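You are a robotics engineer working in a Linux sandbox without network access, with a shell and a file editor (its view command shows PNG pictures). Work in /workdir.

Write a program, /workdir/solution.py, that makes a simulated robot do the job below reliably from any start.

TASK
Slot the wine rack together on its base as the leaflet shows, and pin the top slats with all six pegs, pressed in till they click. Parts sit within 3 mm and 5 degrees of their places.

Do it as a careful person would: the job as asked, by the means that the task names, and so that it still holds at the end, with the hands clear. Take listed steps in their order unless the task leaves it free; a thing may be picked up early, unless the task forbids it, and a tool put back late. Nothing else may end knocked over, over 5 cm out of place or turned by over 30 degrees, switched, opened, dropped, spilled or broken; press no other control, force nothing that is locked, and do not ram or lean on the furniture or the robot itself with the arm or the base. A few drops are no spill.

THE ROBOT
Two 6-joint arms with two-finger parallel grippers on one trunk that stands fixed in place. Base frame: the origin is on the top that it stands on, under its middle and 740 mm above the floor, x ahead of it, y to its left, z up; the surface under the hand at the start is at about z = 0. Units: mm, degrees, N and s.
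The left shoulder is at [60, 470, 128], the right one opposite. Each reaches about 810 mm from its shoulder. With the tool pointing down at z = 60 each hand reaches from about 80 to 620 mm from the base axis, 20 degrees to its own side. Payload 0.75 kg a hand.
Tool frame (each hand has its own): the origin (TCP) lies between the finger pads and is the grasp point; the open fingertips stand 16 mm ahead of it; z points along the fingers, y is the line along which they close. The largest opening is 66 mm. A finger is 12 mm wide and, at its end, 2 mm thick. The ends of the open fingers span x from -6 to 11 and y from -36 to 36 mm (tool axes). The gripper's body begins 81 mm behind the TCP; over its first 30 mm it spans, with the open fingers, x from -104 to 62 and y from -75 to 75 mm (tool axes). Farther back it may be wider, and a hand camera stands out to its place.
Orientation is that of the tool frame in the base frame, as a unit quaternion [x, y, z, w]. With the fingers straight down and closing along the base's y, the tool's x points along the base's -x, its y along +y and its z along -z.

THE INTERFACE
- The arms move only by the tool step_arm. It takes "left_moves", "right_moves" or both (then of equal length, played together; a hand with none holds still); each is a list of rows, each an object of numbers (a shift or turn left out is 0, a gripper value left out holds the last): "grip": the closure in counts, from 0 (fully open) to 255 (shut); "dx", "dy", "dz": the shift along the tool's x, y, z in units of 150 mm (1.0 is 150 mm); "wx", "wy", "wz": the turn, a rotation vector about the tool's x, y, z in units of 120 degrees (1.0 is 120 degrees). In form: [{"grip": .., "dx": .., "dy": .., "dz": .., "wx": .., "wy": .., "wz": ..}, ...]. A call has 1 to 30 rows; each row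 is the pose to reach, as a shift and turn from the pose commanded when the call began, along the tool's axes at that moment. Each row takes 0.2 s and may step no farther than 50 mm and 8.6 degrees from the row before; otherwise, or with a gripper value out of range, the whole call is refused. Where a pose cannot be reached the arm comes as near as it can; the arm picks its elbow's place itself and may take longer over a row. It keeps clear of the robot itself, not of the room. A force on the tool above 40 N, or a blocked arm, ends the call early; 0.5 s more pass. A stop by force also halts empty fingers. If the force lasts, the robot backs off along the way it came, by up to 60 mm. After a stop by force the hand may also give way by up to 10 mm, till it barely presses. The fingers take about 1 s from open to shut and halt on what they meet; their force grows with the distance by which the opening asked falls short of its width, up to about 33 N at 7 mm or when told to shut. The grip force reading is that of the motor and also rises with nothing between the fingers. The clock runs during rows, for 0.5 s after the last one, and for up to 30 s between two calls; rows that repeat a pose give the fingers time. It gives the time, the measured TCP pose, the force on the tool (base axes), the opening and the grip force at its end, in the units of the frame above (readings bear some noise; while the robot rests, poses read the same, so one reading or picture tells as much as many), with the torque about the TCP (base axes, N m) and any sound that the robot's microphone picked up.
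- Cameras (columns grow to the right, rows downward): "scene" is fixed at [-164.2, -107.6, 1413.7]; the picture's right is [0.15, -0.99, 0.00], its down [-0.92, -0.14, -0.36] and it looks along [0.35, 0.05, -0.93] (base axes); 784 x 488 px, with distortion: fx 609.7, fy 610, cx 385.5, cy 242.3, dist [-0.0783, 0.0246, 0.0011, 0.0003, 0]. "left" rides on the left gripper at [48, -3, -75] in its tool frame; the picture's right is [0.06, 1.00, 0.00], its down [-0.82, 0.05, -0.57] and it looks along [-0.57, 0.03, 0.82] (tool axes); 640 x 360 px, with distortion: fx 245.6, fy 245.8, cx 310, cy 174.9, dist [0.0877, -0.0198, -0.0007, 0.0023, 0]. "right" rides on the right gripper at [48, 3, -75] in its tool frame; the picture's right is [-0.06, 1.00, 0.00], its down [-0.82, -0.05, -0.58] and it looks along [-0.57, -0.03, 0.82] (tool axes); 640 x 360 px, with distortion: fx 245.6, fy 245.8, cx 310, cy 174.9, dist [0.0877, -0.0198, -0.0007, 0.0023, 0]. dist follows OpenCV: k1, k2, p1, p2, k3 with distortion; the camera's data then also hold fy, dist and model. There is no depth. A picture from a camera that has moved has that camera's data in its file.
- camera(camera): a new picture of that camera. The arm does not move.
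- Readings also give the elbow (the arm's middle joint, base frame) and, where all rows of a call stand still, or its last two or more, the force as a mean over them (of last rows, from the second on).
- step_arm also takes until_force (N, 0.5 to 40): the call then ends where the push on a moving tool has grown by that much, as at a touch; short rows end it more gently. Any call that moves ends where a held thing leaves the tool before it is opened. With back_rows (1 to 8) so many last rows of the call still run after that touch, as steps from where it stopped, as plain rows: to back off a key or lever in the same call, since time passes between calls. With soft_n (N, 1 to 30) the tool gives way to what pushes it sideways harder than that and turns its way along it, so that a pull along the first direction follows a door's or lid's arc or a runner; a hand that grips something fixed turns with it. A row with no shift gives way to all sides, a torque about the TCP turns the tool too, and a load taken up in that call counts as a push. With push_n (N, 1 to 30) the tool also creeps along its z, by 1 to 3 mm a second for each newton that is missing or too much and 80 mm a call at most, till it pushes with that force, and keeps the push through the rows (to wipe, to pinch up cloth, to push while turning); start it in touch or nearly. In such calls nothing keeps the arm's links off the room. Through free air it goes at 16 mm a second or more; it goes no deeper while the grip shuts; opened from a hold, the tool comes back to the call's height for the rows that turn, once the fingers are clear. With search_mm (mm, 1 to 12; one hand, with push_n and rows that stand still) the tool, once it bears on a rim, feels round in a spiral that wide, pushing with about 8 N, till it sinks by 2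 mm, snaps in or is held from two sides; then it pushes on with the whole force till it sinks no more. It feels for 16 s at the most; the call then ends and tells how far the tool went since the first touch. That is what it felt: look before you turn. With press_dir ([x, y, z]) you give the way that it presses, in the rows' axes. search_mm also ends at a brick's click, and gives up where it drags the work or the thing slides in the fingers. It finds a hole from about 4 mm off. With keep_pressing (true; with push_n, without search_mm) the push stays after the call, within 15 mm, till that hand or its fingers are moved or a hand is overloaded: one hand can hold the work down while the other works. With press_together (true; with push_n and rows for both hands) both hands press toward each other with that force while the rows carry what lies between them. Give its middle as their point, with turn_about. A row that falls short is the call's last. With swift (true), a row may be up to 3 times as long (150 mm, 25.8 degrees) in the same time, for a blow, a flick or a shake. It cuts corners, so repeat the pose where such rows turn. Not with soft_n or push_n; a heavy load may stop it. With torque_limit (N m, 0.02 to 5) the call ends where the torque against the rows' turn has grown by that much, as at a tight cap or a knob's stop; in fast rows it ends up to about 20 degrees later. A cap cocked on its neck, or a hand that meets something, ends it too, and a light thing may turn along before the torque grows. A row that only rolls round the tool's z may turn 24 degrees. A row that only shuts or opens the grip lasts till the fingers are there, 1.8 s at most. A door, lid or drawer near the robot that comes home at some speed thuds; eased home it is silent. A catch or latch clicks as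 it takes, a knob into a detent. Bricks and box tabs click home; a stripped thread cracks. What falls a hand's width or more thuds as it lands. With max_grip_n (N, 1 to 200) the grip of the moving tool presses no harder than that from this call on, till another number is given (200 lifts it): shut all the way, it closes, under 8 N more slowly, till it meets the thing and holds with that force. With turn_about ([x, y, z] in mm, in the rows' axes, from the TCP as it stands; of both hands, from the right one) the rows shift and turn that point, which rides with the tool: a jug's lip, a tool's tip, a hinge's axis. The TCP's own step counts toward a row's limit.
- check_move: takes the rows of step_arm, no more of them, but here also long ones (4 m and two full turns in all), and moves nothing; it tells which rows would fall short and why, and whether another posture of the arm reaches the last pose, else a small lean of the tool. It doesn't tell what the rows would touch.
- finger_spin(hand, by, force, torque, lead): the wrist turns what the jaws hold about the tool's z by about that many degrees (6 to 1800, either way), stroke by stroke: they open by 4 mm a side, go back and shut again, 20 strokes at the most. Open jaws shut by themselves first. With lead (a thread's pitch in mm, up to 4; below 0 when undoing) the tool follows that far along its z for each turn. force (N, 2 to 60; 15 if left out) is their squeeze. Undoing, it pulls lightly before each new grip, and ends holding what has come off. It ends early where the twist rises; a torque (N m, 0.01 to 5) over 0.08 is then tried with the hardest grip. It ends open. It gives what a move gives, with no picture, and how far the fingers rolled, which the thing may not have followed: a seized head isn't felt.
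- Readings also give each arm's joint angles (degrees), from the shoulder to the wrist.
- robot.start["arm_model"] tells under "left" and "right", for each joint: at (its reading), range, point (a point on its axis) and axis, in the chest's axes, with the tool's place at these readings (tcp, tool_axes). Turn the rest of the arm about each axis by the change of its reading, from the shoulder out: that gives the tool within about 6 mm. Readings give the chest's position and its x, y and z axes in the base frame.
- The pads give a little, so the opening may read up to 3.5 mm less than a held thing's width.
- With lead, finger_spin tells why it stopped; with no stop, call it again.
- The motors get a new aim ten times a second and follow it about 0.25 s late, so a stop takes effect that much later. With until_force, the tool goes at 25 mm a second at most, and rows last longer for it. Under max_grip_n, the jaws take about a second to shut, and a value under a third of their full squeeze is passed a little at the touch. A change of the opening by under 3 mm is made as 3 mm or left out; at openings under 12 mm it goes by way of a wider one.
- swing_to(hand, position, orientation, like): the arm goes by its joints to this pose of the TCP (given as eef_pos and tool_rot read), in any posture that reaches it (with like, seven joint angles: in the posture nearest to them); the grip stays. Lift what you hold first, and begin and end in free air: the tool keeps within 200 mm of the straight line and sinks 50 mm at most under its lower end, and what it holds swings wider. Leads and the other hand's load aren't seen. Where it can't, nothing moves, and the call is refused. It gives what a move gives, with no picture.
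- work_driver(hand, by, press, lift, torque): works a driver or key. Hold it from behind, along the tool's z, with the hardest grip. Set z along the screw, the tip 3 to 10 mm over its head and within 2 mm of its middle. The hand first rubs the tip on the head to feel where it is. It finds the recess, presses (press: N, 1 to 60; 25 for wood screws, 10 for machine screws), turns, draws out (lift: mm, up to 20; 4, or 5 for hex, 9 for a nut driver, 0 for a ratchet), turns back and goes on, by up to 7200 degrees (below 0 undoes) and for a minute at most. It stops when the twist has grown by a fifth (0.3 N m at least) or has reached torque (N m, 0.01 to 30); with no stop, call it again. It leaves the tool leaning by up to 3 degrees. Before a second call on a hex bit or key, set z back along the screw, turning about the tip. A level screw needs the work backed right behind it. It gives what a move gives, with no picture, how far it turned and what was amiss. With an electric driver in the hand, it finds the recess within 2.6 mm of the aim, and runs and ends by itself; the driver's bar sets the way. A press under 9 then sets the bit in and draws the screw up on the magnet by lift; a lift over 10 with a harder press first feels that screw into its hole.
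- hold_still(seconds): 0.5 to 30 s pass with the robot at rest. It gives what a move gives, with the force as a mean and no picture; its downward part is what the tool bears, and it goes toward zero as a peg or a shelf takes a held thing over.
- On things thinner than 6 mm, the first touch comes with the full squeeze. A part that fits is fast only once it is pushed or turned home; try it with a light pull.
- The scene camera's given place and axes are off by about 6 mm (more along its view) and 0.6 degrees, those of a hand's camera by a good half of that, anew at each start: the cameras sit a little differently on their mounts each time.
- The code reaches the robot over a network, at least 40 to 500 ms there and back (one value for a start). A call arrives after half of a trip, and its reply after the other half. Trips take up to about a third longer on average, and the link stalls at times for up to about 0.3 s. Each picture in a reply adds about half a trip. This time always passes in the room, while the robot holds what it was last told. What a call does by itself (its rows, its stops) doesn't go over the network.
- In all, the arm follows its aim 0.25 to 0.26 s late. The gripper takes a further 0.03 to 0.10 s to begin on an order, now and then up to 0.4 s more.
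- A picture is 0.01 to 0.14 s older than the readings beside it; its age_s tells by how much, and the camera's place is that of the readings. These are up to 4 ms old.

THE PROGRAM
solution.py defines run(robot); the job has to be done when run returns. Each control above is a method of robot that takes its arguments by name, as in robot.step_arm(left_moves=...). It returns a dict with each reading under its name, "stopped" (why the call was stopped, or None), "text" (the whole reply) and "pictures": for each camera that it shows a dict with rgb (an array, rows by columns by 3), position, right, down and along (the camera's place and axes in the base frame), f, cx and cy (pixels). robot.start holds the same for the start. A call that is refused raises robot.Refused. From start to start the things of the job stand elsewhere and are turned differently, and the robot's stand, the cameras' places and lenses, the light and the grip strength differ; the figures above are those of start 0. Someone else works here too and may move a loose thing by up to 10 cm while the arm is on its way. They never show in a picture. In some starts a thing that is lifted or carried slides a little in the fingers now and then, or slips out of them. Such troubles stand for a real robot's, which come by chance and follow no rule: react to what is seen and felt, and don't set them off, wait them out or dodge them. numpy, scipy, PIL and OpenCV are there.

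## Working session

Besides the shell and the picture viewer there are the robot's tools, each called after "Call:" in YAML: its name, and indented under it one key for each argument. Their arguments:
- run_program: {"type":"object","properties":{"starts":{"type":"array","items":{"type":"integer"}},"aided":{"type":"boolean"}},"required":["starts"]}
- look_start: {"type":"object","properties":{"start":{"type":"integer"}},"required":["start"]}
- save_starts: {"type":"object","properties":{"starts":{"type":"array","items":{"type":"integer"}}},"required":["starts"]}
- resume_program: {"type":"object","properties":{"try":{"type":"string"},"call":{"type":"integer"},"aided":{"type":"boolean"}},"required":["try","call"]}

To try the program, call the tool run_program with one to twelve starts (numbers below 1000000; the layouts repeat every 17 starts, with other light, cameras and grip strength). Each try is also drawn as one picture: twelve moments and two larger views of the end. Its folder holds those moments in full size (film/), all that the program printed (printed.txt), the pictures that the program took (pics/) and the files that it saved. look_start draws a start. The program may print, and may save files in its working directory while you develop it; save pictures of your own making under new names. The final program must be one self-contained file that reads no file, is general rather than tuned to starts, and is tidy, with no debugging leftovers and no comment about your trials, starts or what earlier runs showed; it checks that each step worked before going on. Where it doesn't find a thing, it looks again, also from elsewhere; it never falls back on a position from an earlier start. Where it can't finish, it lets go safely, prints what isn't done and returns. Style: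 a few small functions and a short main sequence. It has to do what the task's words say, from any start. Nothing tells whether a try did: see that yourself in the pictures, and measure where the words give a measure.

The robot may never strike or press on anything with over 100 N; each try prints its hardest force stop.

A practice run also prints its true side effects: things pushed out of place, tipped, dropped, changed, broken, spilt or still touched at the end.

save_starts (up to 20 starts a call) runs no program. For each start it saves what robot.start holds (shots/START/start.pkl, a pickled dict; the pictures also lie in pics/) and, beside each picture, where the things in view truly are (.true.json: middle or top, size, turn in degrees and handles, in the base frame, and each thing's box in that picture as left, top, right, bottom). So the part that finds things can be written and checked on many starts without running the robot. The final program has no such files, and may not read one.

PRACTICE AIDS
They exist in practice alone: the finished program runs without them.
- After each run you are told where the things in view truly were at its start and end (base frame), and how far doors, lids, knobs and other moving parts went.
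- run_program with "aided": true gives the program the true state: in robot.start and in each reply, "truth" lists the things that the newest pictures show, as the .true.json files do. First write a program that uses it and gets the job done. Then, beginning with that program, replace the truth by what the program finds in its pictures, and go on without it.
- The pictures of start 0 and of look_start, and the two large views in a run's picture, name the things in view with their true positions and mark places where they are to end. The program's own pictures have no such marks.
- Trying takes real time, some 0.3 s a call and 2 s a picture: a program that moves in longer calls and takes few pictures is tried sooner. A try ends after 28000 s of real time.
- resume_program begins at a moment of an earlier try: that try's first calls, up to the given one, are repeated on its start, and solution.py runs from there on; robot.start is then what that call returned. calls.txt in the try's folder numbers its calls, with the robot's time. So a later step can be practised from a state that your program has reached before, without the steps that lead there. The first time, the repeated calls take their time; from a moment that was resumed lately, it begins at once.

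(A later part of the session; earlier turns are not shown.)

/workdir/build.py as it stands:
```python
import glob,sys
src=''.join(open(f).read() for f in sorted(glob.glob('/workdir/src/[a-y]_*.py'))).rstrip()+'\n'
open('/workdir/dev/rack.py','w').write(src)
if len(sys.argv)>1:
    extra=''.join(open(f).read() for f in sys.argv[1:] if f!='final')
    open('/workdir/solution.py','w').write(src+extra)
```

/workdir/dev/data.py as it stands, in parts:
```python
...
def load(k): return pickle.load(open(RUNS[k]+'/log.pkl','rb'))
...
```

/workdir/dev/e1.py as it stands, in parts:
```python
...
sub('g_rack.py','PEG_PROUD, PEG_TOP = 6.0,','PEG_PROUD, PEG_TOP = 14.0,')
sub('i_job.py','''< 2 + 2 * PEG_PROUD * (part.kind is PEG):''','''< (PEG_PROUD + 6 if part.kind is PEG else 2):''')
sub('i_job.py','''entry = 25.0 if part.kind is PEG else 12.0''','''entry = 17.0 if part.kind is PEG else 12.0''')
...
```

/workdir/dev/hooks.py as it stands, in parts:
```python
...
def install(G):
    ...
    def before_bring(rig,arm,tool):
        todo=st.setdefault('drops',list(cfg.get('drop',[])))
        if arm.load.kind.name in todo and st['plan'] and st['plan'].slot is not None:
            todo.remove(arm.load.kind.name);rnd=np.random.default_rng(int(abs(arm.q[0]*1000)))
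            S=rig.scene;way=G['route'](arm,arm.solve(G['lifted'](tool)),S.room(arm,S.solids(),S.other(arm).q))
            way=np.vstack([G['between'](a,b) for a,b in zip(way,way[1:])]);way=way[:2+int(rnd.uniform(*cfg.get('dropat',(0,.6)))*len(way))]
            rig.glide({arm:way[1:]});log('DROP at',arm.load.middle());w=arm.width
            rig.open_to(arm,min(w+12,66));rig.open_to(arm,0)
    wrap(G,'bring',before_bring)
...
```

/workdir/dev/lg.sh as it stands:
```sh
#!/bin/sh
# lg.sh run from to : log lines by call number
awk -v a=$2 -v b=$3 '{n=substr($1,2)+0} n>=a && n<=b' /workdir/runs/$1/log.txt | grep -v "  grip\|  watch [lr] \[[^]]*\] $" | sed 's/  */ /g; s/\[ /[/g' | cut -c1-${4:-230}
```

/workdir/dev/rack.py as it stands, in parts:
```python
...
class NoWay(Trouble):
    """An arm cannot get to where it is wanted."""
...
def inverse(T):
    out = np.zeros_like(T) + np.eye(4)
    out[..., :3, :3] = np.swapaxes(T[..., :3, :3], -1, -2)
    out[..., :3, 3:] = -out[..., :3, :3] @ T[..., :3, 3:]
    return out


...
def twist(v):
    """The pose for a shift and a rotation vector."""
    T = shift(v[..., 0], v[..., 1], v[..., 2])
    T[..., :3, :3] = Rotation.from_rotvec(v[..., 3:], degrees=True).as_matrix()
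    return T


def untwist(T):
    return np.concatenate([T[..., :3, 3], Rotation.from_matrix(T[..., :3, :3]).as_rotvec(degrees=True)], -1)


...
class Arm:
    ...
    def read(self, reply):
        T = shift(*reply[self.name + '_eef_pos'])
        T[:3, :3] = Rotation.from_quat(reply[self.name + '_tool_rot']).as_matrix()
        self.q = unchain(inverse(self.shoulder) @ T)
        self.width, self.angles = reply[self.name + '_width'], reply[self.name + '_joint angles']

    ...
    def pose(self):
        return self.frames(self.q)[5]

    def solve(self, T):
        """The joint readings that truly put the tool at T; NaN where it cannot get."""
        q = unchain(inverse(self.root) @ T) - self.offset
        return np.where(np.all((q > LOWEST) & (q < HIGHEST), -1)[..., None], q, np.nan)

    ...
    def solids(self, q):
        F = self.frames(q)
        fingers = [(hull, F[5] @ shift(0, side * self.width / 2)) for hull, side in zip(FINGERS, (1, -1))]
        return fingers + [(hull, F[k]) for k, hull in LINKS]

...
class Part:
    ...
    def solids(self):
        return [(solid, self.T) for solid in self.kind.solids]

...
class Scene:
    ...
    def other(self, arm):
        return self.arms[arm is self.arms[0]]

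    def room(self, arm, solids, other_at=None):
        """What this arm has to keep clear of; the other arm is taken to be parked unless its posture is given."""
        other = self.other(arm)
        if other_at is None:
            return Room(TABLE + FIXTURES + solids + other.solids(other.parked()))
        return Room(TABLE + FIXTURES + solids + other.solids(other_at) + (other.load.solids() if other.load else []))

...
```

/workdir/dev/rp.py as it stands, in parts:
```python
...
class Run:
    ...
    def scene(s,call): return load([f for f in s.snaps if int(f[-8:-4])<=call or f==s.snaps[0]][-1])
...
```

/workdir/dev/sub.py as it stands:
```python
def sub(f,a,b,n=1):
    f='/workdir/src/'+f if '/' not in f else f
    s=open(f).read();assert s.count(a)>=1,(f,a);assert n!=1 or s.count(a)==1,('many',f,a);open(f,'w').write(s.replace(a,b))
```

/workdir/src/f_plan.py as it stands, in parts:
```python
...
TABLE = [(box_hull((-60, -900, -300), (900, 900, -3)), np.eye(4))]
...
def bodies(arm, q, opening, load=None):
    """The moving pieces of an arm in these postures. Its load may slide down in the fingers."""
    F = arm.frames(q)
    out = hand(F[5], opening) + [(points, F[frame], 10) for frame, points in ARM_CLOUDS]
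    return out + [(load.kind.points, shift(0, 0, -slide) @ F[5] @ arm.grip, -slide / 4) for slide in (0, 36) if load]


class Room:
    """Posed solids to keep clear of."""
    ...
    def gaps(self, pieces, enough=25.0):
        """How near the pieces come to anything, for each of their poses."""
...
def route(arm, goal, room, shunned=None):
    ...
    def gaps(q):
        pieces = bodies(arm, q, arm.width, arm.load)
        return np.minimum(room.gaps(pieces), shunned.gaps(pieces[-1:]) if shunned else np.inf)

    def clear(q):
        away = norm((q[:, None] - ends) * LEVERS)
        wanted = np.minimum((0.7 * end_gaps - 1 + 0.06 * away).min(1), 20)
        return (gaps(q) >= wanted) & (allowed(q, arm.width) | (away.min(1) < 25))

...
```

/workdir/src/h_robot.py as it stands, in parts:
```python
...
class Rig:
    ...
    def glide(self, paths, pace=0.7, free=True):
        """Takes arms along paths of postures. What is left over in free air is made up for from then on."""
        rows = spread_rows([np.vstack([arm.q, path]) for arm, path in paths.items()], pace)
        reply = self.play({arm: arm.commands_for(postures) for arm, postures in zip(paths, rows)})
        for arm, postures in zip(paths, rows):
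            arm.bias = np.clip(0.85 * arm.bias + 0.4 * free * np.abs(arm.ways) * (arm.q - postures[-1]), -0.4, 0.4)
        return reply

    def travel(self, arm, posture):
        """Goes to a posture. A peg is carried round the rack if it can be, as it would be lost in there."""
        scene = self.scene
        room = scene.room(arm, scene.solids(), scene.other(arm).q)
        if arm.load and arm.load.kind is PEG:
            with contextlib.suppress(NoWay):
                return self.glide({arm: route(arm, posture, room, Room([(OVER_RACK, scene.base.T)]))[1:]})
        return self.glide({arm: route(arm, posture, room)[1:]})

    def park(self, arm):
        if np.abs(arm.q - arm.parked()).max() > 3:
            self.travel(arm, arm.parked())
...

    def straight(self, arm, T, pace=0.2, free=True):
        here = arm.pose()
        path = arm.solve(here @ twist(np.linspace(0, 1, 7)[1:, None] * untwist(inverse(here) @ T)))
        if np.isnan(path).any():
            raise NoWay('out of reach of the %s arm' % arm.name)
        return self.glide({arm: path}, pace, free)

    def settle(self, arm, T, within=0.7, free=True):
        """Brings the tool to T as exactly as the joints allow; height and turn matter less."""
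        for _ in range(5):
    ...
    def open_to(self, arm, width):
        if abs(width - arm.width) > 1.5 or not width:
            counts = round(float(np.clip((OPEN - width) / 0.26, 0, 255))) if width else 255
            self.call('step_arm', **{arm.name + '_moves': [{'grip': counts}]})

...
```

```bash
cd /workdir && grep -n "PUSH\|CARRY\|find\|MISSING\|LOST\|pressed" runs/026_start57/log.txt | cut -c1-200; dev/lg.sh 026_start57 636 664
```

```text
2:[407 797s] find p19[  61 -159]
3:[407 797s] CARRY left s12 [438.8 283.    6. ] -> [339.4  63.7 239. ] slot cost 3.5 lean 30/30 at [10.8  0.  17.4] cpu 2
24:[435 851s] CARRY right s10 [144.  -19.2   6. ] -> [351.  -48.  238.9] slot cost 3.9 lean 20/20 at [-2.5  0.  20.3] cpu 3
48:[467 910s] PUSH s11 [ 399.5 -100.7    6. ] right [523.8 -63.8  22.2] [ 507.2 -141.    22.2] -> [ 381.8 -147.2    6. ]
57:[479 942s]   look r:0.51 s:0.76 | s11 [ 8.4 19.4  0.1] 0.65/90 ; p16 LOST(0.01/90)
59:[483 947s] find p16?
64:[489 958s] find p16?
71:[496 974s] find p16[ 528 -209]
72:[496 974s] CARRY right s11 [ 390.5 -127.5    6. ] -> [345.1   8.3 239. ] slot cost 5.8 lean 30/30 at [40.8  0.  17.4] cpu 14
95:[522 1026s] CARRY right p14 [ 548.9 -410.     6.5] -> [246.6 -58.5 252. ] slot cost 2.7 lean 30/50 at [-6.4 -0.  42.1] cpu 16
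134:[567 1122s]   pressed True
135:[567 1122s] CARRY right p17 [ 435.9 -463.1    6.4] -> [241.1  -2.3 252. ] slot cost 3.1 lean 20/60 at [-10.6  -0.   34.9] cpu 18
172:[606 1195s]   pressed True
173:[606 1195s] CARRY right p18 [ 307.5 -487.3    6.4] -> [455.7 -36.4 251.8] slot cost 3.5 lean 10/70 at [-10.1   0.   32.8] cpu 19
212:[650 1281s]   pressed True
213:[650 1281s] CARRY right p15 [ 657.1 -191.7    6.6] -> [233.8  52.9 252. ] slot cost 4.6 lean 45/35 at [-9.4 -0.  40.3] cpu 21
[638 1258s] travel r [446.4 -41.4 314.4] err [0.1 -0.3 3.6]
[641 1266s] look l:0.81 | r8 [0. -0. 0.] 0.43/36
[642 1268s] straight r d [0.3 -0.2 -18.4] err [-0.2 -0.8 1.6] [-0. 0.1 -0.1] F [6.7 7.8 3.1] 
[643 1270s] straight r d [0.2 0.8 -1.6] err [0.1 -0.4 -0.9] [-0. 0.2 0. ] F [-1.4 -1. 0.4] 
[644 1271s] bear r 12 err [-1.8 -1. -1.9] F [5.6 7.2 11.4] lean 40
[645 1273s] bear r 22 err [-4.4 -2.7 1.5] F [4.7 6.1 20.6] lean 40
[646 1275s] bear r 25 err [-4.4 -4. -0.4] F [2. 2.6 15.5] lean 40
[647 1277s] TEXT ['heard: snap']
[647 1277s] bear r 28 err [-3.3 -3.4 -1.3] F [5.2 5.4 25. ] lean 40
[648 1278s] bear r 22 err [-3.4 -3.7 -1.2] F [3.1 2.9 17.3] lean 40
[649 1281s] straight r d [3.4 3.7 41.2] err [-1.4 0.5 -0.5] [-0.1 -0.3 0.2] F [-6.5 -6.2 -4.9] 
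[650 1281s] look l:0.81 | r8 [-0.4 -0.2 -0. ] 0.47/34 ; p18 [-0.6 -0.5 0.6] 0.38/31
[650 1281s] pressed True
[650 1281s] CARRY right p15 [657.1 -191.7 6.6] -> [233.8 52.9 252. ] slot cost 4.6 lean 45/35 at [-9.4 -0. 40.3] cpu 21
[652 1289s] travel l [269.6 445.2 310.3] err [1. 0.5 -0.3]
[654 1295s] travel r [652.9 -237.8 59.4] err [-0.5 0. 1. ]
[656 1295s] look r:0.59 s:0.78 | 
[657 1298s] straight r d [2.6 26.7 -39.3] err [-0.9 -0.4 0.6] [-0.2 0.1 0.3] F [-7.8 -2. 0.5] CONTACT
[658 1299s] PRINT Trying again, as out of reach of the right arm
[658 1299s] RECOVER
[660 1301s] PRINT Trying again, as no way for the right arm
[660 1301s] RECOVER
[662 1305s] PRINT Trying again, as no way for the right arm
[662 1305s] RECOVER
[664 1308s] PRINT Trying again, as no way for the right arm
[664 1308s] RECOVER
```

```bash
cd /workdir && ./e <<'E'
from sub import sub
sub('f_plan.py','''        wanted = np.minimum((0.7 * end_gaps - 1 + 0.06 * away).min(1), 20)
''','''        wanted = np.minimum(0.7 * np.maximum(end_gaps, 0) + 0.06 * away, end_gaps + 0.4 * away).min(1).clip(max=21) - 1
''')
sub('h_robot.py','''    def straight(self, arm, T, pace=0.2, free=True):
        here = arm.pose()
        path = arm.solve(here @ twist(np.linspace(0, 1, 7)[1:, None] * untwist(inverse(here) @ T)))
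        if np.isnan(path).any():
            raise NoWay('out of reach of the %s arm' % arm.name)
        return self.glide({arm: path}, pace, free)
''','''    def straight(self, arm, T, pace=0.2, free=True):
        """Takes the tool straight to T, or most of the way where T is just out of reach."""
        here = arm.pose()
        path = arm.solve(here @ twist(np.linspace(0, 1, 11)[1:, None] * untwist(inverse(here) @ T)))
        reached = np.argmax(np.r_[np.isnan(path).any(1), True])
        if reached < 5:
            raise NoWay('out of reach of the %s arm' % arm.name)
        return self.glide({arm: path[:reached]}, pace, free)
''')
sub('i_job.py','''    with contextlib.suppress(NoWay):
        if Room(TABLE + rig.scene.solids()).gaps(bodies(arm, arm.q[None], arm.width, arm.load))[0] < 8:
            rig.straight(arm, (lifted if arm.load else backed_off)(arm.pose()))
        if arm.pose()[2, 3] < 120:
''','''    with contextlib.suppress(NoWay):
        if Room(TABLE + rig.scene.solids()).gaps(bodies(arm, arm.q[None], arm.width, arm.load))[0] < 8:
            rig.straight(arm, (lifted if arm.load else backed_off)(arm.pose()))
    with contextlib.suppress(NoWay):
        if arm.pose()[2, 3] < 120:
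''')
E
python3 - <<'E'
s=open('/workdir/dev/hooks.py').read()
s=s.replace("""        if arm.load.kind.name in todo and st['plan'] and st['plan'].slot is not None:
            todo.remove(arm.load.kind.name);rnd=np.random.default_rng(int(abs(arm.q[0]*1000)))
""","""        rnd=np.random.default_rng(int(abs(arm.q[0]*1000)))
        if arm.load.kind.name in todo and st['plan'] and st['plan'].slot is not None and not arm.load.failed_holds and rnd.random()<cfg.get('dropp',1):
            todo.remove(arm.load.kind.name)
""")
s=s.replace("rig.open_to(arm,min(w+12,66));rig.open_to(arm,0)","rig.open_to(arm,min(w+12,66));rig.open_to(arm,0);G['check_hold'](arm)")
s=s.replace("S=rig.scene;way=G['route'](arm,arm.solve(G['lifted'](tool)),S.room(arm,S.solids(),S.other(arm).q))","S=rig.scene;way=G['route'](arm,arm.solve(G['shift'](0,0,30 if arm.load.kind.name=='peg' else 55)@tool),S.room(arm,S.solids(),S.other(arm).q),G['Room']([(G['OVER_RACK'],S.base.T)]) if arm.load.kind.name=='peg' else None)")
open('/workdir/dev/hooks.py','w').write(s)
E
echo '{"drop":["rail","notched board","drilled board","slat","peg"],"dropp":0.3,"dropat":[0,0.9],"misses":2,"overlays":false}' > dev/cfg.json; python3 build.py; df -h /workdir | tail -1
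```

```text
/dev/vda        252G  5.3G   76G   7% /
```

Call:
run_program:
  starts: [0,1,2,3,4,5,6,7,8,9,10,11]

```text
start 0: the program ran to its end; ended at 1818 s after 904 calls; force stops 0; side effects: none; picture: runs/027_start0/film.png
truly, at the start (base frame, mm): wine rack base middle [357.0, 8.0, 18.0], turned -86.0 degrees; scalloped rail middle [87.0, 217.0, 28.0], turned -75.0 degrees; scalloped rail middle [368.0, 327.0, 28.0], turned -91.0 degrees; notched side board middle [322.0, -264.0, 38.0], turned -90.0 degrees; notched side board middle [276.0, -294.0, 38.0], turned -86.0 degrees; scalloped rail middle [280.0, 294.0, 28.0], turned -76.0 degrees; scalloped rail middle [513.0, 163.0, 28.0], turned -98.0 degrees; drilled side board middle [363.0, -217.0, 38.0], turned -95.0 degrees; drilled side board middle [405.0, -255.0, 38.0], turned -90.0 degrees; top slat middle [191.0, 18.0, 6.0], turned -90.0 degrees; top slat middle [441.0, 270.0, 6.0], turned -94.0 degrees; top slat middle [94.0, -207.0, 6.0], turned 88.0 degrees; oak peg middle [512.0, -119.0, 6.0], turned -18.0 degrees; oak peg middle [580.0, -183.0, 6.0], turned -70.0 degrees; oak peg middle [612.0, -237.0, 6.0], turned 11.0 degrees; oak peg middle [605.0, -115.0, 6.0], turned -37.0 degrees
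truly, at the end (base frame, mm): wine rack base middle [357.0, 7.0, 18.0], turned -86.0 degrees; scalloped rail middle [298.0, 4.0, 148.0], turned 94.0 degrees; scalloped rail middle [299.0, 3.0, 48.0], turned -86.0 degrees; notched side board middle [349.0, 112.0, 98.0], turned -176.0 degrees; notched side board middle [363.0, -97.0, 98.0], turned -176.0 degrees; scalloped rail middle [414.0, 12.0, 148.0], turned -86.0 degrees; scalloped rail middle [414.0, 11.0, 48.0], turned -86.0 degrees; drilled side board middle [348.0, 113.0, 198.0], turned -176.0 degrees; drilled side board middle [363.0, -97.0, 198.0], turned -176.0 degrees; top slat middle [411.0, 12.0, 239.0], turned 94.0 degrees; top slat middle [300.0, 4.0, 239.0], turned -86.0 degrees; top slat middle [355.0, 8.0, 239.0], turned -86.0 degrees; oak peg middle [293.0, 109.0, 238.0], turned 96.0 degrees; oak peg middle [348.0, 113.0, 238.0], turned 94.0 degrees; oak peg middle [307.0, -101.0, 238.0], turned -71.0 degrees; oak peg middle [404.0, 117.0, 238.0], turned 108.0 degrees
[179] Trying again, as no room for the left arm
[211] Trying again, as the notched board is not in the hand
[399] Trying again, as the drilled board is not in the hand
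[559] Trying again, as the peg is not in the hand
[904] The rack is built and pinned.
calls 904 clock 1816.7 cpu 94
home d2 n3 n4 d5 r6 r7 r8 r9 s10 s11 s12 p14 p15 p16 p17 p18 p19

start 1: the program ran to its end; ended at 1851 s after 904 calls; force stops 0; side effects: none; picture: runs/027_start1/film.png
truly, at the start (base frame, mm): wine rack base middle [370.0, 142.0, 18.0], turned -88.0 degrees; scalloped rail middle [236.0, 435.0, 28.0], turned -90.0 degrees; scalloped rail middle [275.0, 420.0, 28.0], turned -90.0 degrees; notched side board middle [149.0, -32.0, 38.0], turned -84.0 degrees; notched side board middle [237.0, -75.0, 38.0], turned -79.0 degrees; scalloped rail middle [432.0, 405.0, 28.0], turned 101.0 degrees; scalloped rail middle [346.0, 416.0, 28.0], turned -76.0 degrees; drilled side board middle [331.0, -76.0, 38.0], turned -98.0 degrees; drilled side board middle [398.0, -96.0, 38.0], turned -104.0 degrees; top slat middle [177.0, 273.0, 6.0], turned -84.0 degrees; top slat middle [512.0, 491.0, 6.0], turned 87.0 degrees; top slat middle [336.0, -287.0, 6.0], turned 167.0 degrees; oak peg middle [245.0, 222.0, 6.0], turned -153.0 degrees; oak peg middle [628.0, 50.0, 6.0], turned -124.0 degrees; oak peg middle [507.0, 27.0, 6.0], turned 80.0 degrees; oak peg middle [610.0, 6.0, 6.0], turned -56.0 degrees
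truly, at the end (base frame, mm): wine rack base middle [370.0, 142.0, 18.0], turned -88.0 degrees; scalloped rail middle [427.0, 145.0, 148.0], turned 92.0 degrees; scalloped rail middle [311.0, 141.0, 148.0], turned -88.0 degrees; notched side board middle [366.0, 248.0, 98.0], turned 2.0 degrees; notched side board middle [372.0, 38.0, 98.0], turned 2.0 degrees; scalloped rail middle [311.0, 141.0, 48.0], turned 92.0 degrees; scalloped rail middle [427.0, 144.0, 48.0], turned -88.0 degrees; drilled side board middle [366.0, 248.0, 198.0], turned 2.0 degrees; drilled side board middle [371.0, 38.0, 198.0], turned -178.0 degrees; top slat middle [368.0, 143.0, 239.0], turned -88.0 degrees; top slat middle [313.0, 142.0, 239.0], turned 91.0 degrees; top slat middle [424.0, 145.0, 239.0], turned -88.0 degrees; oak peg middle [366.0, 248.0, 239.0], turned 75.0 degrees; oak peg middle [422.0, 250.0, 238.0], turned 117.0 degrees; oak peg middle [371.0, 38.0, 239.0], turned -130.0 degrees; oak peg middle [315.0, 37.0, 239.0], turned 152.0 degrees
[200] Trying again, as the notched board is not in the hand
[359] Trying again, as something has been moved
[408] Trying again, as the slat is not in the hand
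[680] Trying again, as the peg is not in the hand
[788] Trying again, as something has been moved
[904] The rack is built and pinned.
calls 904 clock 1849.4 cpu 131
home n2 d3 n4 d5 r6 r7 r8 r9 s10 s11 s12 p14 p15 p16 p17 p18 p19

start 2: the program ran to its end; ended at 993 s after 422 calls; force stops 0; side effects: none; picture: runs/027_start2/film.png
truly, at the start (base frame, mm): wine rack base middle [360.0, 68.0, 18.0], turned -98.0 degrees; scalloped rail middle [104.0, 320.0, 28.0], turned -168.0 degrees; scalloped rail middle [270.0, 395.0, 28.0], turned -94.0 degrees; notched side board middle [193.0, -167.0, 38.0], turned -99.0 degrees; notched side board middle [281.0, -167.0, 38.0], turned -95.0 degrees; scalloped rail middle [337.0, 386.0, 28.0], turned -94.0 degrees; scalloped rail middle [418.0, 417.0, 28.0], turned 104.0 degrees; drilled side board middle [347.0, -156.0, 38.0], turned -97.0 degrees; drilled side board middle [400.0, -160.0, 38.0], turned -90.0 degrees; top slat middle [121.0, 142.0, 6.0], turned -111.0 degrees; top slat middle [502.0, 390.0, 6.0], turned -93.0 degrees; top slat middle [337.0, -394.0, 6.0], turned 133.0 degrees; oak peg middle [480.0, -307.0, 6.0], turned 78.0 degrees; oak peg middle [557.0, -211.0, 6.0], turned 95.0 degrees; oak peg middle [491.0, -32.0, 6.0], turned 160.0 degrees; oak peg middle [513.0, 122.0, 6.0], turned 25.0 degrees
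truly, at the end (base frame, mm): wine rack base middle [361.0, 68.0, 18.0], turned -98.0 degrees; scalloped rail middle [419.0, 60.0, 148.0], turned -98.0 degrees; scalloped rail middle [304.0, 75.0, 148.0], turned 82.0 degrees; notched side board middle [376.0, 171.0, 98.0], turned -7.0 degrees; notched side board middle [347.0, -37.0, 98.0], turned -7.0 degrees; scalloped rail middle [418.0, 60.0, 48.0], turned 82.0 degrees; scalloped rail middle [304.0, 75.0, 48.0], turned 82.0 degrees; drilled side board middle [309.0, -153.0, 8.0], turned -95.0 degrees; drilled side board middle [389.0, -138.0, 26.0], turned -59.0 degrees; top slat middle [121.0, 142.0, 6.0], turned -111.0 degrees; top slat middle [502.0, 390.0, 6.0], turned -93.0 degrees; top slat middle [337.0, -394.0, 6.0], turned 133.0 degrees; oak peg middle [480.0, -307.0, 6.0], turned 78.0 degrees; oak peg middle [557.0, -211.0, 6.0], turned 95.0 degrees; oak peg middle [491.0, -32.0, 6.0], turned 160.0 degrees; oak peg middle [476.0, -239.0, 6.0], turned 5.0 degrees
[260] Trying again, as the drilled board is not in the hand
[340] Trying again, as something has been moved
calls 422 clock 991.8 cpu 167
home n2 n3 r6 r7 r8 r9

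start 3: the program ran to its end; ended at 827 s after 444 calls; force stops 0; side effects: none; picture: runs/027_start3/film.png
truly, at the start (base frame, mm): wine rack base middle [382.0, -26.0, 18.0], turned 103.0 degrees; scalloped rail middle [237.0, 272.0, 28.0], turned -90.0 degrees; scalloped rail middle [304.0, 253.0, 28.0], turned 106.0 degrees; notched side board middle [132.0, -228.0, 38.0], turned -69.0 degrees; notched side board middle [244.0, -227.0, 38.0], turned -93.0 degrees; scalloped rail middle [142.0, 269.0, 28.0], turned -102.0 degrees; scalloped rail middle [398.0, 361.0, 28.0], turned -96.0 degrees; drilled side board middle [345.0, -260.0, 38.0], turned -90.0 degrees; drilled side board middle [400.0, -260.0, 38.0], turned -90.0 degrees; top slat middle [158.0, 4.0, 6.0], turned 129.0 degrees; top slat middle [479.0, 309.0, 6.0], turned -81.0 degrees; top slat middle [287.0, -491.0, 6.0], turned -144.0 degrees; oak peg middle [554.0, -390.0, 6.0], turned -27.0 degrees; oak peg middle [601.0, -392.0, 6.0], turned -2.0 degrees; oak peg middle [581.0, 4.0, 6.0], turned 50.0 degrees; oak peg middle [525.0, -84.0, 6.0], turned -90.0 degrees
truly, at the end (base frame, mm): wine rack base middle [384.0, -39.0, 18.0], turned 106.0 degrees; scalloped rail middle [440.0, -23.0, 48.0], turned 106.0 degrees; scalloped rail middle [369.0, 97.0, 52.0], turned -124.0 degrees; notched side board middle [373.0, 242.0, 17.0], turned -12.0 degrees; notched side board middle [412.0, -140.0, 98.0], turned -164.0 degrees; scalloped rail middle [142.0, 269.0, 28.0], turned -102.0 degrees; scalloped rail middle [328.0, -56.0, 48.0], turned -74.0 degrees; drilled side board middle [345.0, -260.0, 38.0], turned -90.0 degrees; drilled side board middle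 [400.0, -260.0, 38.0], turned -90.0 degrees; top slat middle [158.0, 4.0, 6.0], turned 129.0 degrees; top slat middle [479.0, 309.0, 6.0], turned -81.0 degrees; top slat middle [287.0, -491.0, 6.0], turned -144.0 degrees; oak peg middle [554.0, -390.0, 6.0], turned -27.0 degrees; oak peg middle [601.0, -392.0, 6.0], turned -2.0 degrees; oak peg middle [283.0, -398.0, 7.0], turned 127.0 degrees; oak peg middle [433.0, -405.0, 6.0], turned -19.0 degrees
[110] Trying again, as the rail is not in the hand
[316] Trying again, as the notched board does not go in
[329] Trying again, as the base cannot be made out
calls 444 clock 826.9 cpu 128
home n2 r6 r8

start 4: the program ran to its end; ended at 1183 s after 615 calls; force stops 0; side effects: none; picture: runs/027_start4/film.png
truly, at the start (base frame, mm): wine rack base middle [357.0, 5.0, 18.0], turned -94.0 degrees; scalloped rail middle [188.0, 327.0, 28.0], turned -92.0 degrees; scalloped rail middle [514.0, 320.0, 28.0], turned 92.0 degrees; notched side board middle [107.0, -198.0, 38.0], turned -75.0 degrees; notched side board middle [237.0, -240.0, 38.0], turned -117.0 degrees; scalloped rail middle [283.0, 277.0, 28.0], turned -76.0 degrees; scalloped rail middle [380.0, 274.0, 28.0], turned -93.0 degrees; drilled side board middle [357.0, -229.0, 38.0], turned -83.0 degrees; drilled side board middle [403.0, -244.0, 38.0], turned -88.0 degrees; top slat middle [207.0, 44.0, 6.0], turned -89.0 degrees; top slat middle [432.0, 281.0, 6.0], turned -91.0 degrees; top slat middle [293.0, -410.0, 6.0], turned -164.0 degrees; oak peg middle [554.0, -274.0, 6.0], turned 83.0 degrees; oak peg middle [617.0, -398.0, 6.0], turned -47.0 degrees; oak peg middle [578.0, -126.0, 6.0], turned -121.0 degrees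; oak peg middle [578.0, -16.0, 6.0], turned -19.0 degrees
truly, at the end (base frame, mm): wine rack base middle [358.0, 3.0, 18.0], turned -94.0 degrees; scalloped rail middle [416.0, -1.0, 148.0], turned 86.0 degrees; scalloped rail middle [300.0, 7.0, 48.0], turned 86.0 degrees; notched side board middle [365.0, 108.0, 98.0], turned 176.0 degrees; notched side board middle [351.0, -102.0, 98.0], turned 176.0 degrees; scalloped rail middle [300.0, 7.0, 148.0], turned -94.0 degrees; scalloped rail middle [416.0, -1.0, 48.0], turned 86.0 degrees; drilled side board middle [351.0, -102.0, 198.0], turned 176.0 degrees; drilled side board middle [365.0, 107.0, 198.0], turned 176.0 degrees; top slat middle [303.0, 6.0, 239.0], turned -94.0 degrees; top slat middle [424.0, 268.0, 6.0], turned -92.0 degrees; top slat middle [413.0, -2.0, 239.0], turned 86.0 degrees; oak peg middle [554.0, -274.0, 6.0], turned 83.0 degrees; oak peg middle [617.0, -398.0, 6.0], turned -47.0 degrees; oak peg middle [578.0, -126.0, 6.0], turned -121.0 degrees; oak peg middle [499.0, -127.0, 6.0], turned 34.0 degrees
[150] Trying again, as the arm was stopped: stopped in row 8 (left hand): the held thing left the tool; the commanded pose is now the
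[249] Trying again, as the notched board is not in the hand
[276] Trying again, as no way for the left arm
[282] Trying again, as no way for the left arm
[287] Trying again, as no way for the left arm
[494] Trying again, as the slat is not in the hand
[559] Trying again, as the slat cannot be pushed free
[568] Trying again, as the slat cannot be pushed free
[573] Trying again, as the slat cannot be pushed free
[578] Trying again, as the slat cannot be pushed free
[583] Trying again, as the slat cannot be pushed free
[588] Trying again, as the slat cannot be pushed free
[593] Trying again, as the slat cannot be pushed free
[598] Trying again, as the slat cannot be pushed free
[603] Trying again, as the slat cannot be pushed free
[615] Not in place: slat, peg, peg, peg, peg, peg, peg
calls 615 clock 1182.3 cpu 576
home n2 d3 d4 n5 r6 r7 r8 r9 s10 s11

start 5: the program ran to its end; ended at 1439 s after 726 calls; force stops 0; side effects: none; picture: runs/027_start5/film.png
truly, at the start (base frame, mm): wine rack base middle [407.0, 116.0, 18.0], turned 96.0 degrees; scalloped rail middle [217.0, 340.0, 28.0], turned -106.0 degrees; scalloped rail middle [322.0, 421.0, 28.0], turned -95.0 degrees; notched side board middle [254.0, -159.0, 38.0], turned -90.0 degrees; notched side board middle [290.0, -160.0, 38.0], turned -90.0 degrees; scalloped rail middle [492.0, 395.0, 28.0], turned 87.0 degrees; scalloped rail middle [373.0, 428.0, 28.0], turned -89.0 degrees; drilled side board middle [340.0, -179.0, 38.0], turned -78.0 degrees; drilled side board middle [399.0, -175.0, 38.0], turned -94.0 degrees; top slat middle [114.0, 35.0, 6.0], turned -93.0 degrees; top slat middle [432.0, 407.0, 6.0], turned -91.0 degrees; top slat middle [529.0, -366.0,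 6.0], turned -17.0 degrees; oak peg middle [586.0, -105.0, 6.0], turned -101.0 degrees; oak peg middle [569.0, -37.0, 6.0], turned -46.0 degrees; oak peg middle [613.0, 44.0, 6.0], turned 172.0 degrees; oak peg middle [563.0, 87.0, 6.0], turned -51.0 degrees
truly, at the end (base frame, mm): wine rack base middle [418.0, 95.0, 18.0], turned 92.0 degrees; scalloped rail middle [476.0, 97.0, 48.0], turned 92.0 degrees; scalloped rail middle [477.0, 85.0, 150.0], turned -88.0 degrees; notched side board middle [415.0, 194.0, 99.0], turned 2.0 degrees; notched side board middle [422.0, -16.0, 99.0], turned -178.0 degrees; scalloped rail middle [360.0, 93.0, 48.0], turned 92.0 degrees; scalloped rail middle [361.0, 81.0, 151.0], turned -88.0 degrees; drilled side board middle [425.0, -47.0, 186.0], turned -177.0 degrees; drilled side board middle [416.0, 187.0, 201.0], turned 2.0 degrees; top slat middle [367.0, 94.0, 225.0], turned -85.0 degrees; top slat middle [428.0, 83.0, 110.0], turned 86.0 degrees; top slat middle [529.0, -366.0, 6.0], turned -17.0 degrees; oak peg middle [498.0, -268.0, 6.0], turned 41.0 degrees; oak peg middle [444.0, -413.0, 6.0], turned -138.0 degrees; oak peg middle [239.0, 212.0, 7.0], turned 126.0 degrees; oak peg middle [390.0, -415.0, 6.0], turned 29.0 degrees
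[46] Trying again, as the peg is not in the hand
[279] Trying again, as the rail is not in the hand
[359] Trying again, as the drilled board is not in the hand
[375] Trying again, as something has been moved
[486] Trying again, as the slat is not in the hand
[544] Trying again, as the slat has not stayed in its place
[638] Trying again, as something has been moved
calls 726 clock 1438.8 cpu 233
home n2 d3 n4 r6 r7 r8 r9

start 6: the program ran to its end; ended at 1521 s after 866 calls; force stops 0; side effects: none; picture: runs/027_start6/film.png
truly, at the start (base frame, mm): wine rack base middle [345.0, 6.0, 18.0], turned -174.0 degrees; scalloped rail middle [335.0, 265.0, 28.0], turned 84.0 degrees; scalloped rail middle [257.0, 297.0, 28.0], turned 85.0 degrees; notched side board middle [246.0, -251.0, 38.0], turned -81.0 degrees; notched side board middle [290.0, -260.0, 38.0], turned -90.0 degrees; scalloped rail middle [495.0, 157.0, 28.0], turned 90.0 degrees; scalloped rail middle [384.0, 254.0, 28.0], turned -88.0 degrees; drilled side board middle [343.0, -272.0, 38.0], turned -85.0 degrees; drilled side board middle [417.0, -250.0, 38.0], turned -95.0 degrees; top slat middle [145.0, -20.0, 6.0], turned 77.0 degrees; top slat middle [440.0, 280.0, 6.0], turned -90.0 degrees; top slat middle [364.0, -398.0, 6.0], turned -2.0 degrees; oak peg middle [297.0, -127.0, 6.0], turned -166.0 degrees; oak peg middle [656.0, -195.0, 6.0], turned 31.0 degrees; oak peg middle [62.0, -160.0, 6.0], turned -102.0 degrees; oak peg middle [434.0, -465.0, 6.0], turned -78.0 degrees
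truly, at the end (base frame, mm): wine rack base middle [345.0, 6.0, 18.0], turned -174.0 degrees; scalloped rail middle [338.0, 65.0, 148.0], turned 6.0 degrees; scalloped rail middle [351.0, -51.0, 48.0], turned 6.0 degrees; notched side board middle [240.0, -4.0, 98.0], turned 96.0 degrees; notched side board middle [449.0, 17.0, 98.0], turned -84.0 degrees; scalloped rail middle [339.0, 64.0, 48.0], turned -174.0 degrees; scalloped rail middle [350.0, -51.0, 148.0], turned 6.0 degrees; drilled side board middle [448.0, 18.0, 198.0], turned -84.0 degrees; drilled side board middle [239.0, -3.0, 198.0], turned -84.0 degrees; top slat middle [343.0, 7.0, 239.0], turned 6.0 degrees; top slat middle [338.0, 63.0, 239.0], turned -174.0 degrees; top slat middle [349.0, -48.0, 239.0], turned -174.0 degrees; oak peg middle [245.0, -59.0, 238.0], turned -86.0 degrees; oak peg middle [234.0, 53.0, 238.0], turned -95.0 degrees; oak peg middle [448.0, 18.0, 238.0], turned -125.0 degrees; oak peg middle [239.0, -3.0, 239.0], turned 107.0 degrees
[186] Trying again, as the rail is not in the hand
[202] Trying again, as something has been moved
[396] Trying again, as the slat is not in the hand
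[492] Trying again, as the peg is not in the hand
[704] Trying again, as the peg has not clicked
[726] Trying again, as the peg has not clicked
[749] Trying again, as the peg has not clicked
[771] Trying again, as the peg has not clicked
[812] Trying again, as no way for the left arm
[817] Trying again, as no way for the left arm
[823] Trying again, as no way for the right arm
[828] Trying again, as no way for the left arm
[833] Trying again, as no way for the left arm
[838] Trying again, as no way for the right arm
[843] Trying again, as no way for the left arm
[848] Trying again, as no way for the left arm
[853] Trying again, as no way for the right arm
[866] Not in place: peg
calls 866 clock 1519.9 cpu 103
home d2 n3 d4 n5 r6 r7 r8 r9 s10 s11 s12 p14 p15 p16 p18 p19

start 7: the program ran to its end; ended at 976 s after 484 calls; force stops 0; side effects: none; picture: runs/027_start7/film.png
truly, at the start (base frame, mm): wine rack base middle [371.0, 27.0, 18.0], turned -89.0 degrees; scalloped rail middle [217.0, 382.0, 28.0], turned -95.0 degrees; scalloped rail middle [290.0, 286.0, 28.0], turned -83.0 degrees; notched side board middle [226.0, -192.0, 38.0], turned -85.0 degrees; notched side board middle [294.0, -198.0, 38.0], turned -91.0 degrees; scalloped rail middle [360.0, 348.0, 28.0], turned 93.0 degrees; scalloped rail middle [166.0, 119.0, 28.0], turned 91.0 degrees; drilled side board middle [360.0, -225.0, 38.0], turned -88.0 degrees; drilled side board middle [404.0, -211.0, 38.0], turned -86.0 degrees; top slat middle [220.0, 82.0, 6.0], turned -90.0 degrees; top slat middle [442.0, 328.0, 6.0], turned -93.0 degrees; top slat middle [376.0, -365.0, 6.0], turned -1.0 degrees; oak peg middle [176.0, -216.0, 6.0], turned 68.0 degrees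; oak peg middle [122.0, -68.0, 6.0], turned -52.0 degrees; oak peg middle [464.0, -425.0, 6.0], turned 17.0 degrees; oak peg middle [242.0, -463.0, 6.0], turned 147.0 degrees
truly, at the end (base frame, mm): wine rack base middle [371.0, 27.0, 18.0], turned -89.0 degrees; scalloped rail middle [312.0, 27.0, 136.0], turned 92.0 degrees; scalloped rail middle [271.0, 238.0, 28.0], turned 34.0 degrees; notched side board middle [369.0, 91.0, 80.0], turned 2.0 degrees; notched side board middle [372.0, -78.0, 98.0], turned -179.0 degrees; scalloped rail middle [429.0, 28.0, 48.0], turned 91.0 degrees; scalloped rail middle [313.0, 26.0, 48.0], turned 91.0 degrees; drilled side board middle [360.0, -225.0, 38.0], turned -88.0 degrees; drilled side board middle [404.0, -211.0, 38.0], turned -86.0 degrees; top slat middle [558.0, -415.0, 6.0], turned 79.0 degrees; top slat middle [446.0, 328.0, 6.0], turned -91.0 degrees; top slat middle [376.0, -365.0, 6.0], turned -1.0 degrees; oak peg middle [176.0, -216.0, 6.0], turned 68.0 degrees; oak peg middle [122.0, -68.0, 6.0], turned -52.0 degrees; oak peg middle [464.0, -425.0, 6.0], turned 17.0 degrees; oak peg middle [242.0, -463.0, 6.0], turned 147.0 degrees
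[126] Trying again, as the notched board is not in the hand
[149] Trying again, as the notched board is not in the hand
[164] Trying again, as something has been moved
[247] Trying again, as the rail is not in the hand
[352] Trying again, as the rail has not stayed in its place
[392] Trying again, as no room for the left arm
[401] Trying again, as the base cannot be made out
calls 484 clock 975.4 cpu 132
home n3 r6 r9

start 8: the program ran to its end; ended at 650 s after 322 calls; force stops 0; side effects: none; picture: runs/027_start8/film.png
truly, at the start (base frame, mm): wine rack base middle [350.0, 145.0, 18.0], turned 3.0 degrees; scalloped rail middle [205.0, 489.0, 28.0], turned -111.0 degrees; scalloped rail middle [294.0, 387.0, 28.0], turned -85.0 degrees; notched side board middle [147.0, -48.0, 38.0], turned -88.0 degrees; notched side board middle [292.0, -75.0, 38.0], turned -90.0 degrees; scalloped rail middle [516.0, 275.0, 28.0], turned 93.0 degrees; scalloped rail middle [376.0, 438.0, 28.0], turned -82.0 degrees; drilled side board middle [334.0, -105.0, 38.0], turned -92.0 degrees; drilled side board middle [383.0, -105.0, 38.0], turned -85.0 degrees; top slat middle [115.0, 220.0, 6.0], turned 80.0 degrees; top slat middle [462.0, 430.0, 6.0], turned -89.0 degrees; top slat middle [350.0, -255.0, 6.0], turned 0.0 degrees; oak peg middle [205.0, -39.0, 6.0], turned -152.0 degrees; oak peg middle [536.0, 40.0, 6.0], turned 154.0 degrees; oak peg middle [525.0, -292.0, 6.0], turned -64.0 degrees; oak peg middle [350.0, -362.0, 6.0], turned -81.0 degrees
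truly, at the end (base frame, mm): wine rack base middle [350.0, 145.0, 18.0], turned 3.0 degrees; scalloped rail middle [205.0, 489.0, 28.0], turned -111.0 degrees; scalloped rail middle [353.0, 87.0, 48.0], turned 3.0 degrees; notched side board middle [245.0, 139.0, 98.0], turned -87.0 degrees; notched side board middle [189.0, -42.0, 8.0], turned -147.0 degrees; scalloped rail middle [428.0, 267.0, 8.0], turned 167.0 degrees; scalloped rail middle [347.0, 203.0, 48.0], turned 3.0 degrees; drilled side board middle [334.0, -105.0, 38.0], turned -92.0 degrees; drilled side board middle [383.0, -105.0, 38.0], turned -85.0 degrees; top slat middle [115.0, 220.0, 6.0], turned 80.0 degrees; top slat middle [462.0, 430.0, 6.0], turned -89.0 degrees; top slat middle [350.0, -255.0, 6.0], turned 0.0 degrees; oak peg middle [131.0, 134.0, 7.0], turned -15.0 degrees; oak peg middle [525.0, -292.0, 6.0], turned -64.0 degrees; oak peg middle [350.0, -362.0, 6.0], turned -81.0 degrees; oak peg middle [624.0, -187.0, 6.0], turned -99.0 degrees
[66] Trying again, as the rail is not in the hand
[233] Trying again, as the notched board is not in the hand
calls 322 clock 649.3 cpu 110
home n3 r6 r7

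start 9: the program ran to its end; ended at 1287 s after 738 calls; force stops 0; side effects: none; picture: runs/027_start9/film.png
truly, at the start (base frame, mm): wine rack base middle [360.0, 69.0, 18.0], turned -91.0 degrees; scalloped rail middle [149.0, 186.0, 28.0], turned -84.0 degrees; scalloped rail middle [267.0, 368.0, 28.0], turned -94.0 degrees; notched side board middle [130.0, -60.0, 38.0], turned -107.0 degrees; notched side board middle [221.0, -156.0, 38.0], turned -90.0 degrees; scalloped rail middle [349.0, 327.0, 28.0], turned -90.0 degrees; scalloped rail middle [516.0, 259.0, 28.0], turned -85.0 degrees; drilled side board middle [340.0, -147.0, 38.0], turned -99.0 degrees; drilled side board middle [409.0, -148.0, 38.0], turned -86.0 degrees; top slat middle [223.0, 84.0, 6.0], turned -93.0 degrees; top slat middle [420.0, 414.0, 6.0], turned -81.0 degrees; top slat middle [267.0, -313.0, 6.0], turned -174.0 degrees; oak peg middle [327.0, -398.0, 6.0], turned -11.0 degrees; oak peg middle [565.0, -99.0, 7.0], turned 167.0 degrees; oak peg middle [717.0, -79.0, 6.0], turned -105.0 degrees; oak peg middle [541.0, -144.0, 6.0], turned -123.0 degrees
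truly, at the end (base frame, mm): wine rack base middle [359.0, 69.0, 18.0], turned -91.0 degrees; scalloped rail middle [302.0, 71.0, 148.0], turned -91.0 degrees; scalloped rail middle [418.0, 68.0, 148.0], turned 89.0 degrees; notched side board middle [362.0, 174.0, 98.0], turned 179.0 degrees; notched side board middle [358.0, -36.0, 98.0], turned -1.0 degrees; scalloped rail middle [418.0, 68.0, 48.0], turned 89.0 degrees; scalloped rail middle [302.0, 70.0, 48.0], turned -91.0 degrees; drilled side board middle [357.0, -35.0, 198.0], turned 179.0 degrees; drilled side board middle [362.0, 181.0, 199.0], turned 179.0 degrees; top slat middle [550.0, -362.0, 6.0], turned 48.0 degrees; top slat middle [345.0, 113.0, 124.0], turned 130.0 degrees; top slat middle [303.0, 72.0, 240.0], turned 89.0 degrees; oak peg middle [327.0, -398.0, 6.0], turned -11.0 degrees; oak peg middle [565.0, -99.0, 7.0], turned 167.0 degrees; oak peg middle [717.0, -79.0, 6.0], turned -105.0 degrees; oak peg middle [541.0, -144.0, 6.0], turned -123.0 degrees
[113] Trying again, as the rail is not in the hand
[211] Trying again, as the notched board is not in the hand
[320] Trying again, as the drilled board is not in the hand
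[336] Trying again, as something has been moved
[350] Trying again, as something has been moved
[464] Trying again, as the slat is not in the hand
[484] Trying again, as no room for the right arm
[507] Trying again, as no room for the right arm
[527] Trying again, as something has been moved
[543] Trying again, as the arm was stopped: stopped in row 7 (right hand): the held thing left the tool; the commanded pose is now th
[561] Trying again, as the slat is not in the hand
[581] Trying again, as no room for the right arm
[605] Trying again, as no room for the right arm
[723] Trying again, as out of reach of the right arm
[728] Giving up, as the slat cannot be made out
[738] Not in place: drilled board, rail, slat, slat, slat, peg, peg, peg, peg, peg, peg
calls 738 clock 1286.3 cpu 141
home n2 d4 n5 r7 r8 r9

start 10: the program ran to its end; ended at 1435 s after 847 calls; force stops 0; side effects: none; picture: runs/027_start10/film.png
truly, at the start (base frame, mm): wine rack base middle [360.0, -10.0, 18.0], turned -90.0 degrees; scalloped rail middle [134.0, 267.0, 28.0], turned 72.0 degrees; scalloped rail middle [276.0, 273.0, 28.0], turned -85.0 degrees; notched side board middle [229.0, -290.0, 38.0], turned -73.0 degrees; notched side board middle [291.0, -290.0, 38.0], turned -95.0 degrees; scalloped rail middle [344.0, 264.0, 28.0], turned -87.0 degrees; scalloped rail middle [402.0, 298.0, 28.0], turned -85.0 degrees; drilled side board middle [338.0, -249.0, 38.0], turned -91.0 degrees; drilled side board middle [383.0, -230.0, 38.0], turned -84.0 degrees; top slat middle [192.0, -57.0, 6.0], turned -93.0 degrees; top slat middle [458.0, 304.0, 6.0], turned -90.0 degrees; top slat middle [471.0, -502.0, 6.0], turned 118.0 degrees; oak peg middle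 [516.0, -132.0, 6.0], turned -77.0 degrees; oak peg middle [527.0, 89.0, 6.0], turned -40.0 degrees; oak peg middle [519.0, 18.0, 6.0], turned -119.0 degrees; oak peg middle [457.0, 137.0, 6.0], turned 7.0 degrees
truly, at the end (base frame, mm): wine rack base middle [360.0, -9.0, 18.0], turned -90.0 degrees; scalloped rail middle [417.0, -9.0, 148.0], turned -90.0 degrees; scalloped rail middle [301.0, -10.0, 148.0], turned 90.0 degrees; notched side board middle [359.0, -114.0, 98.0], turned 0.0 degrees; notched side board middle [359.0, 96.0, 98.0], turned -180.0 degrees; scalloped rail middle [418.0, -9.0, 48.0], turned 90.0 degrees; scalloped rail middle [302.0, -9.0, 48.0], turned -90.0 degrees; drilled side board middle [359.0, -115.0, 198.0], turned -180.0 degrees; drilled side board middle [358.0, 96.0, 198.0], turned 0.0 degrees; top slat middle [358.0, -10.0, 239.0], turned -90.0 degrees; top slat middle [414.0, -9.0, 239.0], turned -90.0 degrees; top slat middle [303.0, -10.0, 239.0], turned -90.0 degrees; oak peg middle [414.0, -114.0, 238.0], turned -74.0 degrees; oak peg middle [358.0, 96.0, 238.0], turned 105.0 degrees; oak peg middle [414.0, 96.0, 239.0], turned 111.0 degrees; oak peg middle [302.0, 96.0, 238.0], turned 59.0 degrees
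[191] Trying again, as the notched board is not in the hand
[493] Trying again, as the slat is not in the hand
[549] Trying again, as the peg is not in the hand
[847] The rack is built and pinned.
calls 847 clock 1434.8 cpu 75
home d2 n3 d4 n5 r6 r7 r8 r9 s10 s11 s12 p14 p15 p16 p17 p18 p19

start 11: the program ran to its end; ended at 1122 s after 693 calls; force stops 0; side effects: none; picture: runs/027_start11/film.png
truly, at the start (base frame, mm): wine rack base middle [320.0, 66.0, 18.0], turned -100.0 degrees; scalloped rail middle [245.0, 341.0, 28.0], turned -97.0 degrees; scalloped rail middle [332.0, 375.0, 28.0], turned -89.0 degrees; notched side board middle [258.0, -170.0, 38.0], turned -90.0 degrees; notched side board middle [298.0, -162.0, 38.0], turned -91.0 degrees; scalloped rail middle [189.0, 248.0, 28.0], turned 89.0 degrees; scalloped rail middle [397.0, 409.0, 28.0], turned -87.0 degrees; drilled side board middle [348.0, -170.0, 38.0], turned -95.0 degrees; drilled side board middle [412.0, -184.0, 38.0], turned -82.0 degrees; top slat middle [114.0, 155.0, 6.0], turned -91.0 degrees; top slat middle [486.0, 484.0, 6.0], turned 102.0 degrees; top slat middle [405.0, -373.0, 6.0], turned -4.0 degrees; oak peg middle [552.0, -21.0, 6.0], turned -36.0 degrees; oak peg middle [607.0, -165.0, 6.0], turned -17.0 degrees; oak peg middle [142.0, -197.0, 6.0], turned -57.0 degrees; oak peg middle [140.0, -125.0, 6.0], turned 163.0 degrees
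truly, at the end (base frame, mm): wine rack base middle [320.0, 66.0, 18.0], turned -100.0 degrees; scalloped rail middle [262.0, 76.0, 148.0], turned -100.0 degrees; scalloped rail middle [377.0, 57.0, 48.0], turned -100.0 degrees; notched side board middle [337.0, 170.0, 98.0], turned -10.0 degrees; notched side board middle [302.0, -37.0, 98.0], turned 170.0 degrees; scalloped rail middle [376.0, 56.0, 148.0], turned -100.0 degrees; scalloped rail middle [263.0, 76.0, 48.0], turned -100.0 degrees; drilled side board middle [336.0, 170.0, 198.0], turned -10.0 degrees; drilled side board middle [301.0, -38.0, 198.0], turned 170.0 degrees; top slat middle [318.0, 66.0, 239.0], turned 80.0 degrees; top slat middle [263.0, 75.0, 239.0], turned 80.0 degrees; top slat middle [374.0, 57.0, 239.0], turned -99.0 degrees; oak peg middle [246.0, -28.0, 238.0], turned -86.0 degrees; oak peg middle [356.0, -47.0, 239.0], turned -100.0 degrees; oak peg middle [301.0, -38.0, 238.0], turned -54.0 degrees; oak peg middle [336.0, 170.0, 238.0], turned -102.0 degrees
[414] Trying again, as the peg is not in the hand
[693] The rack is built and pinned.
calls 693 clock 1121.8 cpu 59
home n2 d3 d4 n5 r6 r7 r8 r9 s10 s11 s12 p14 p15 p16 p17 p18 p19
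```

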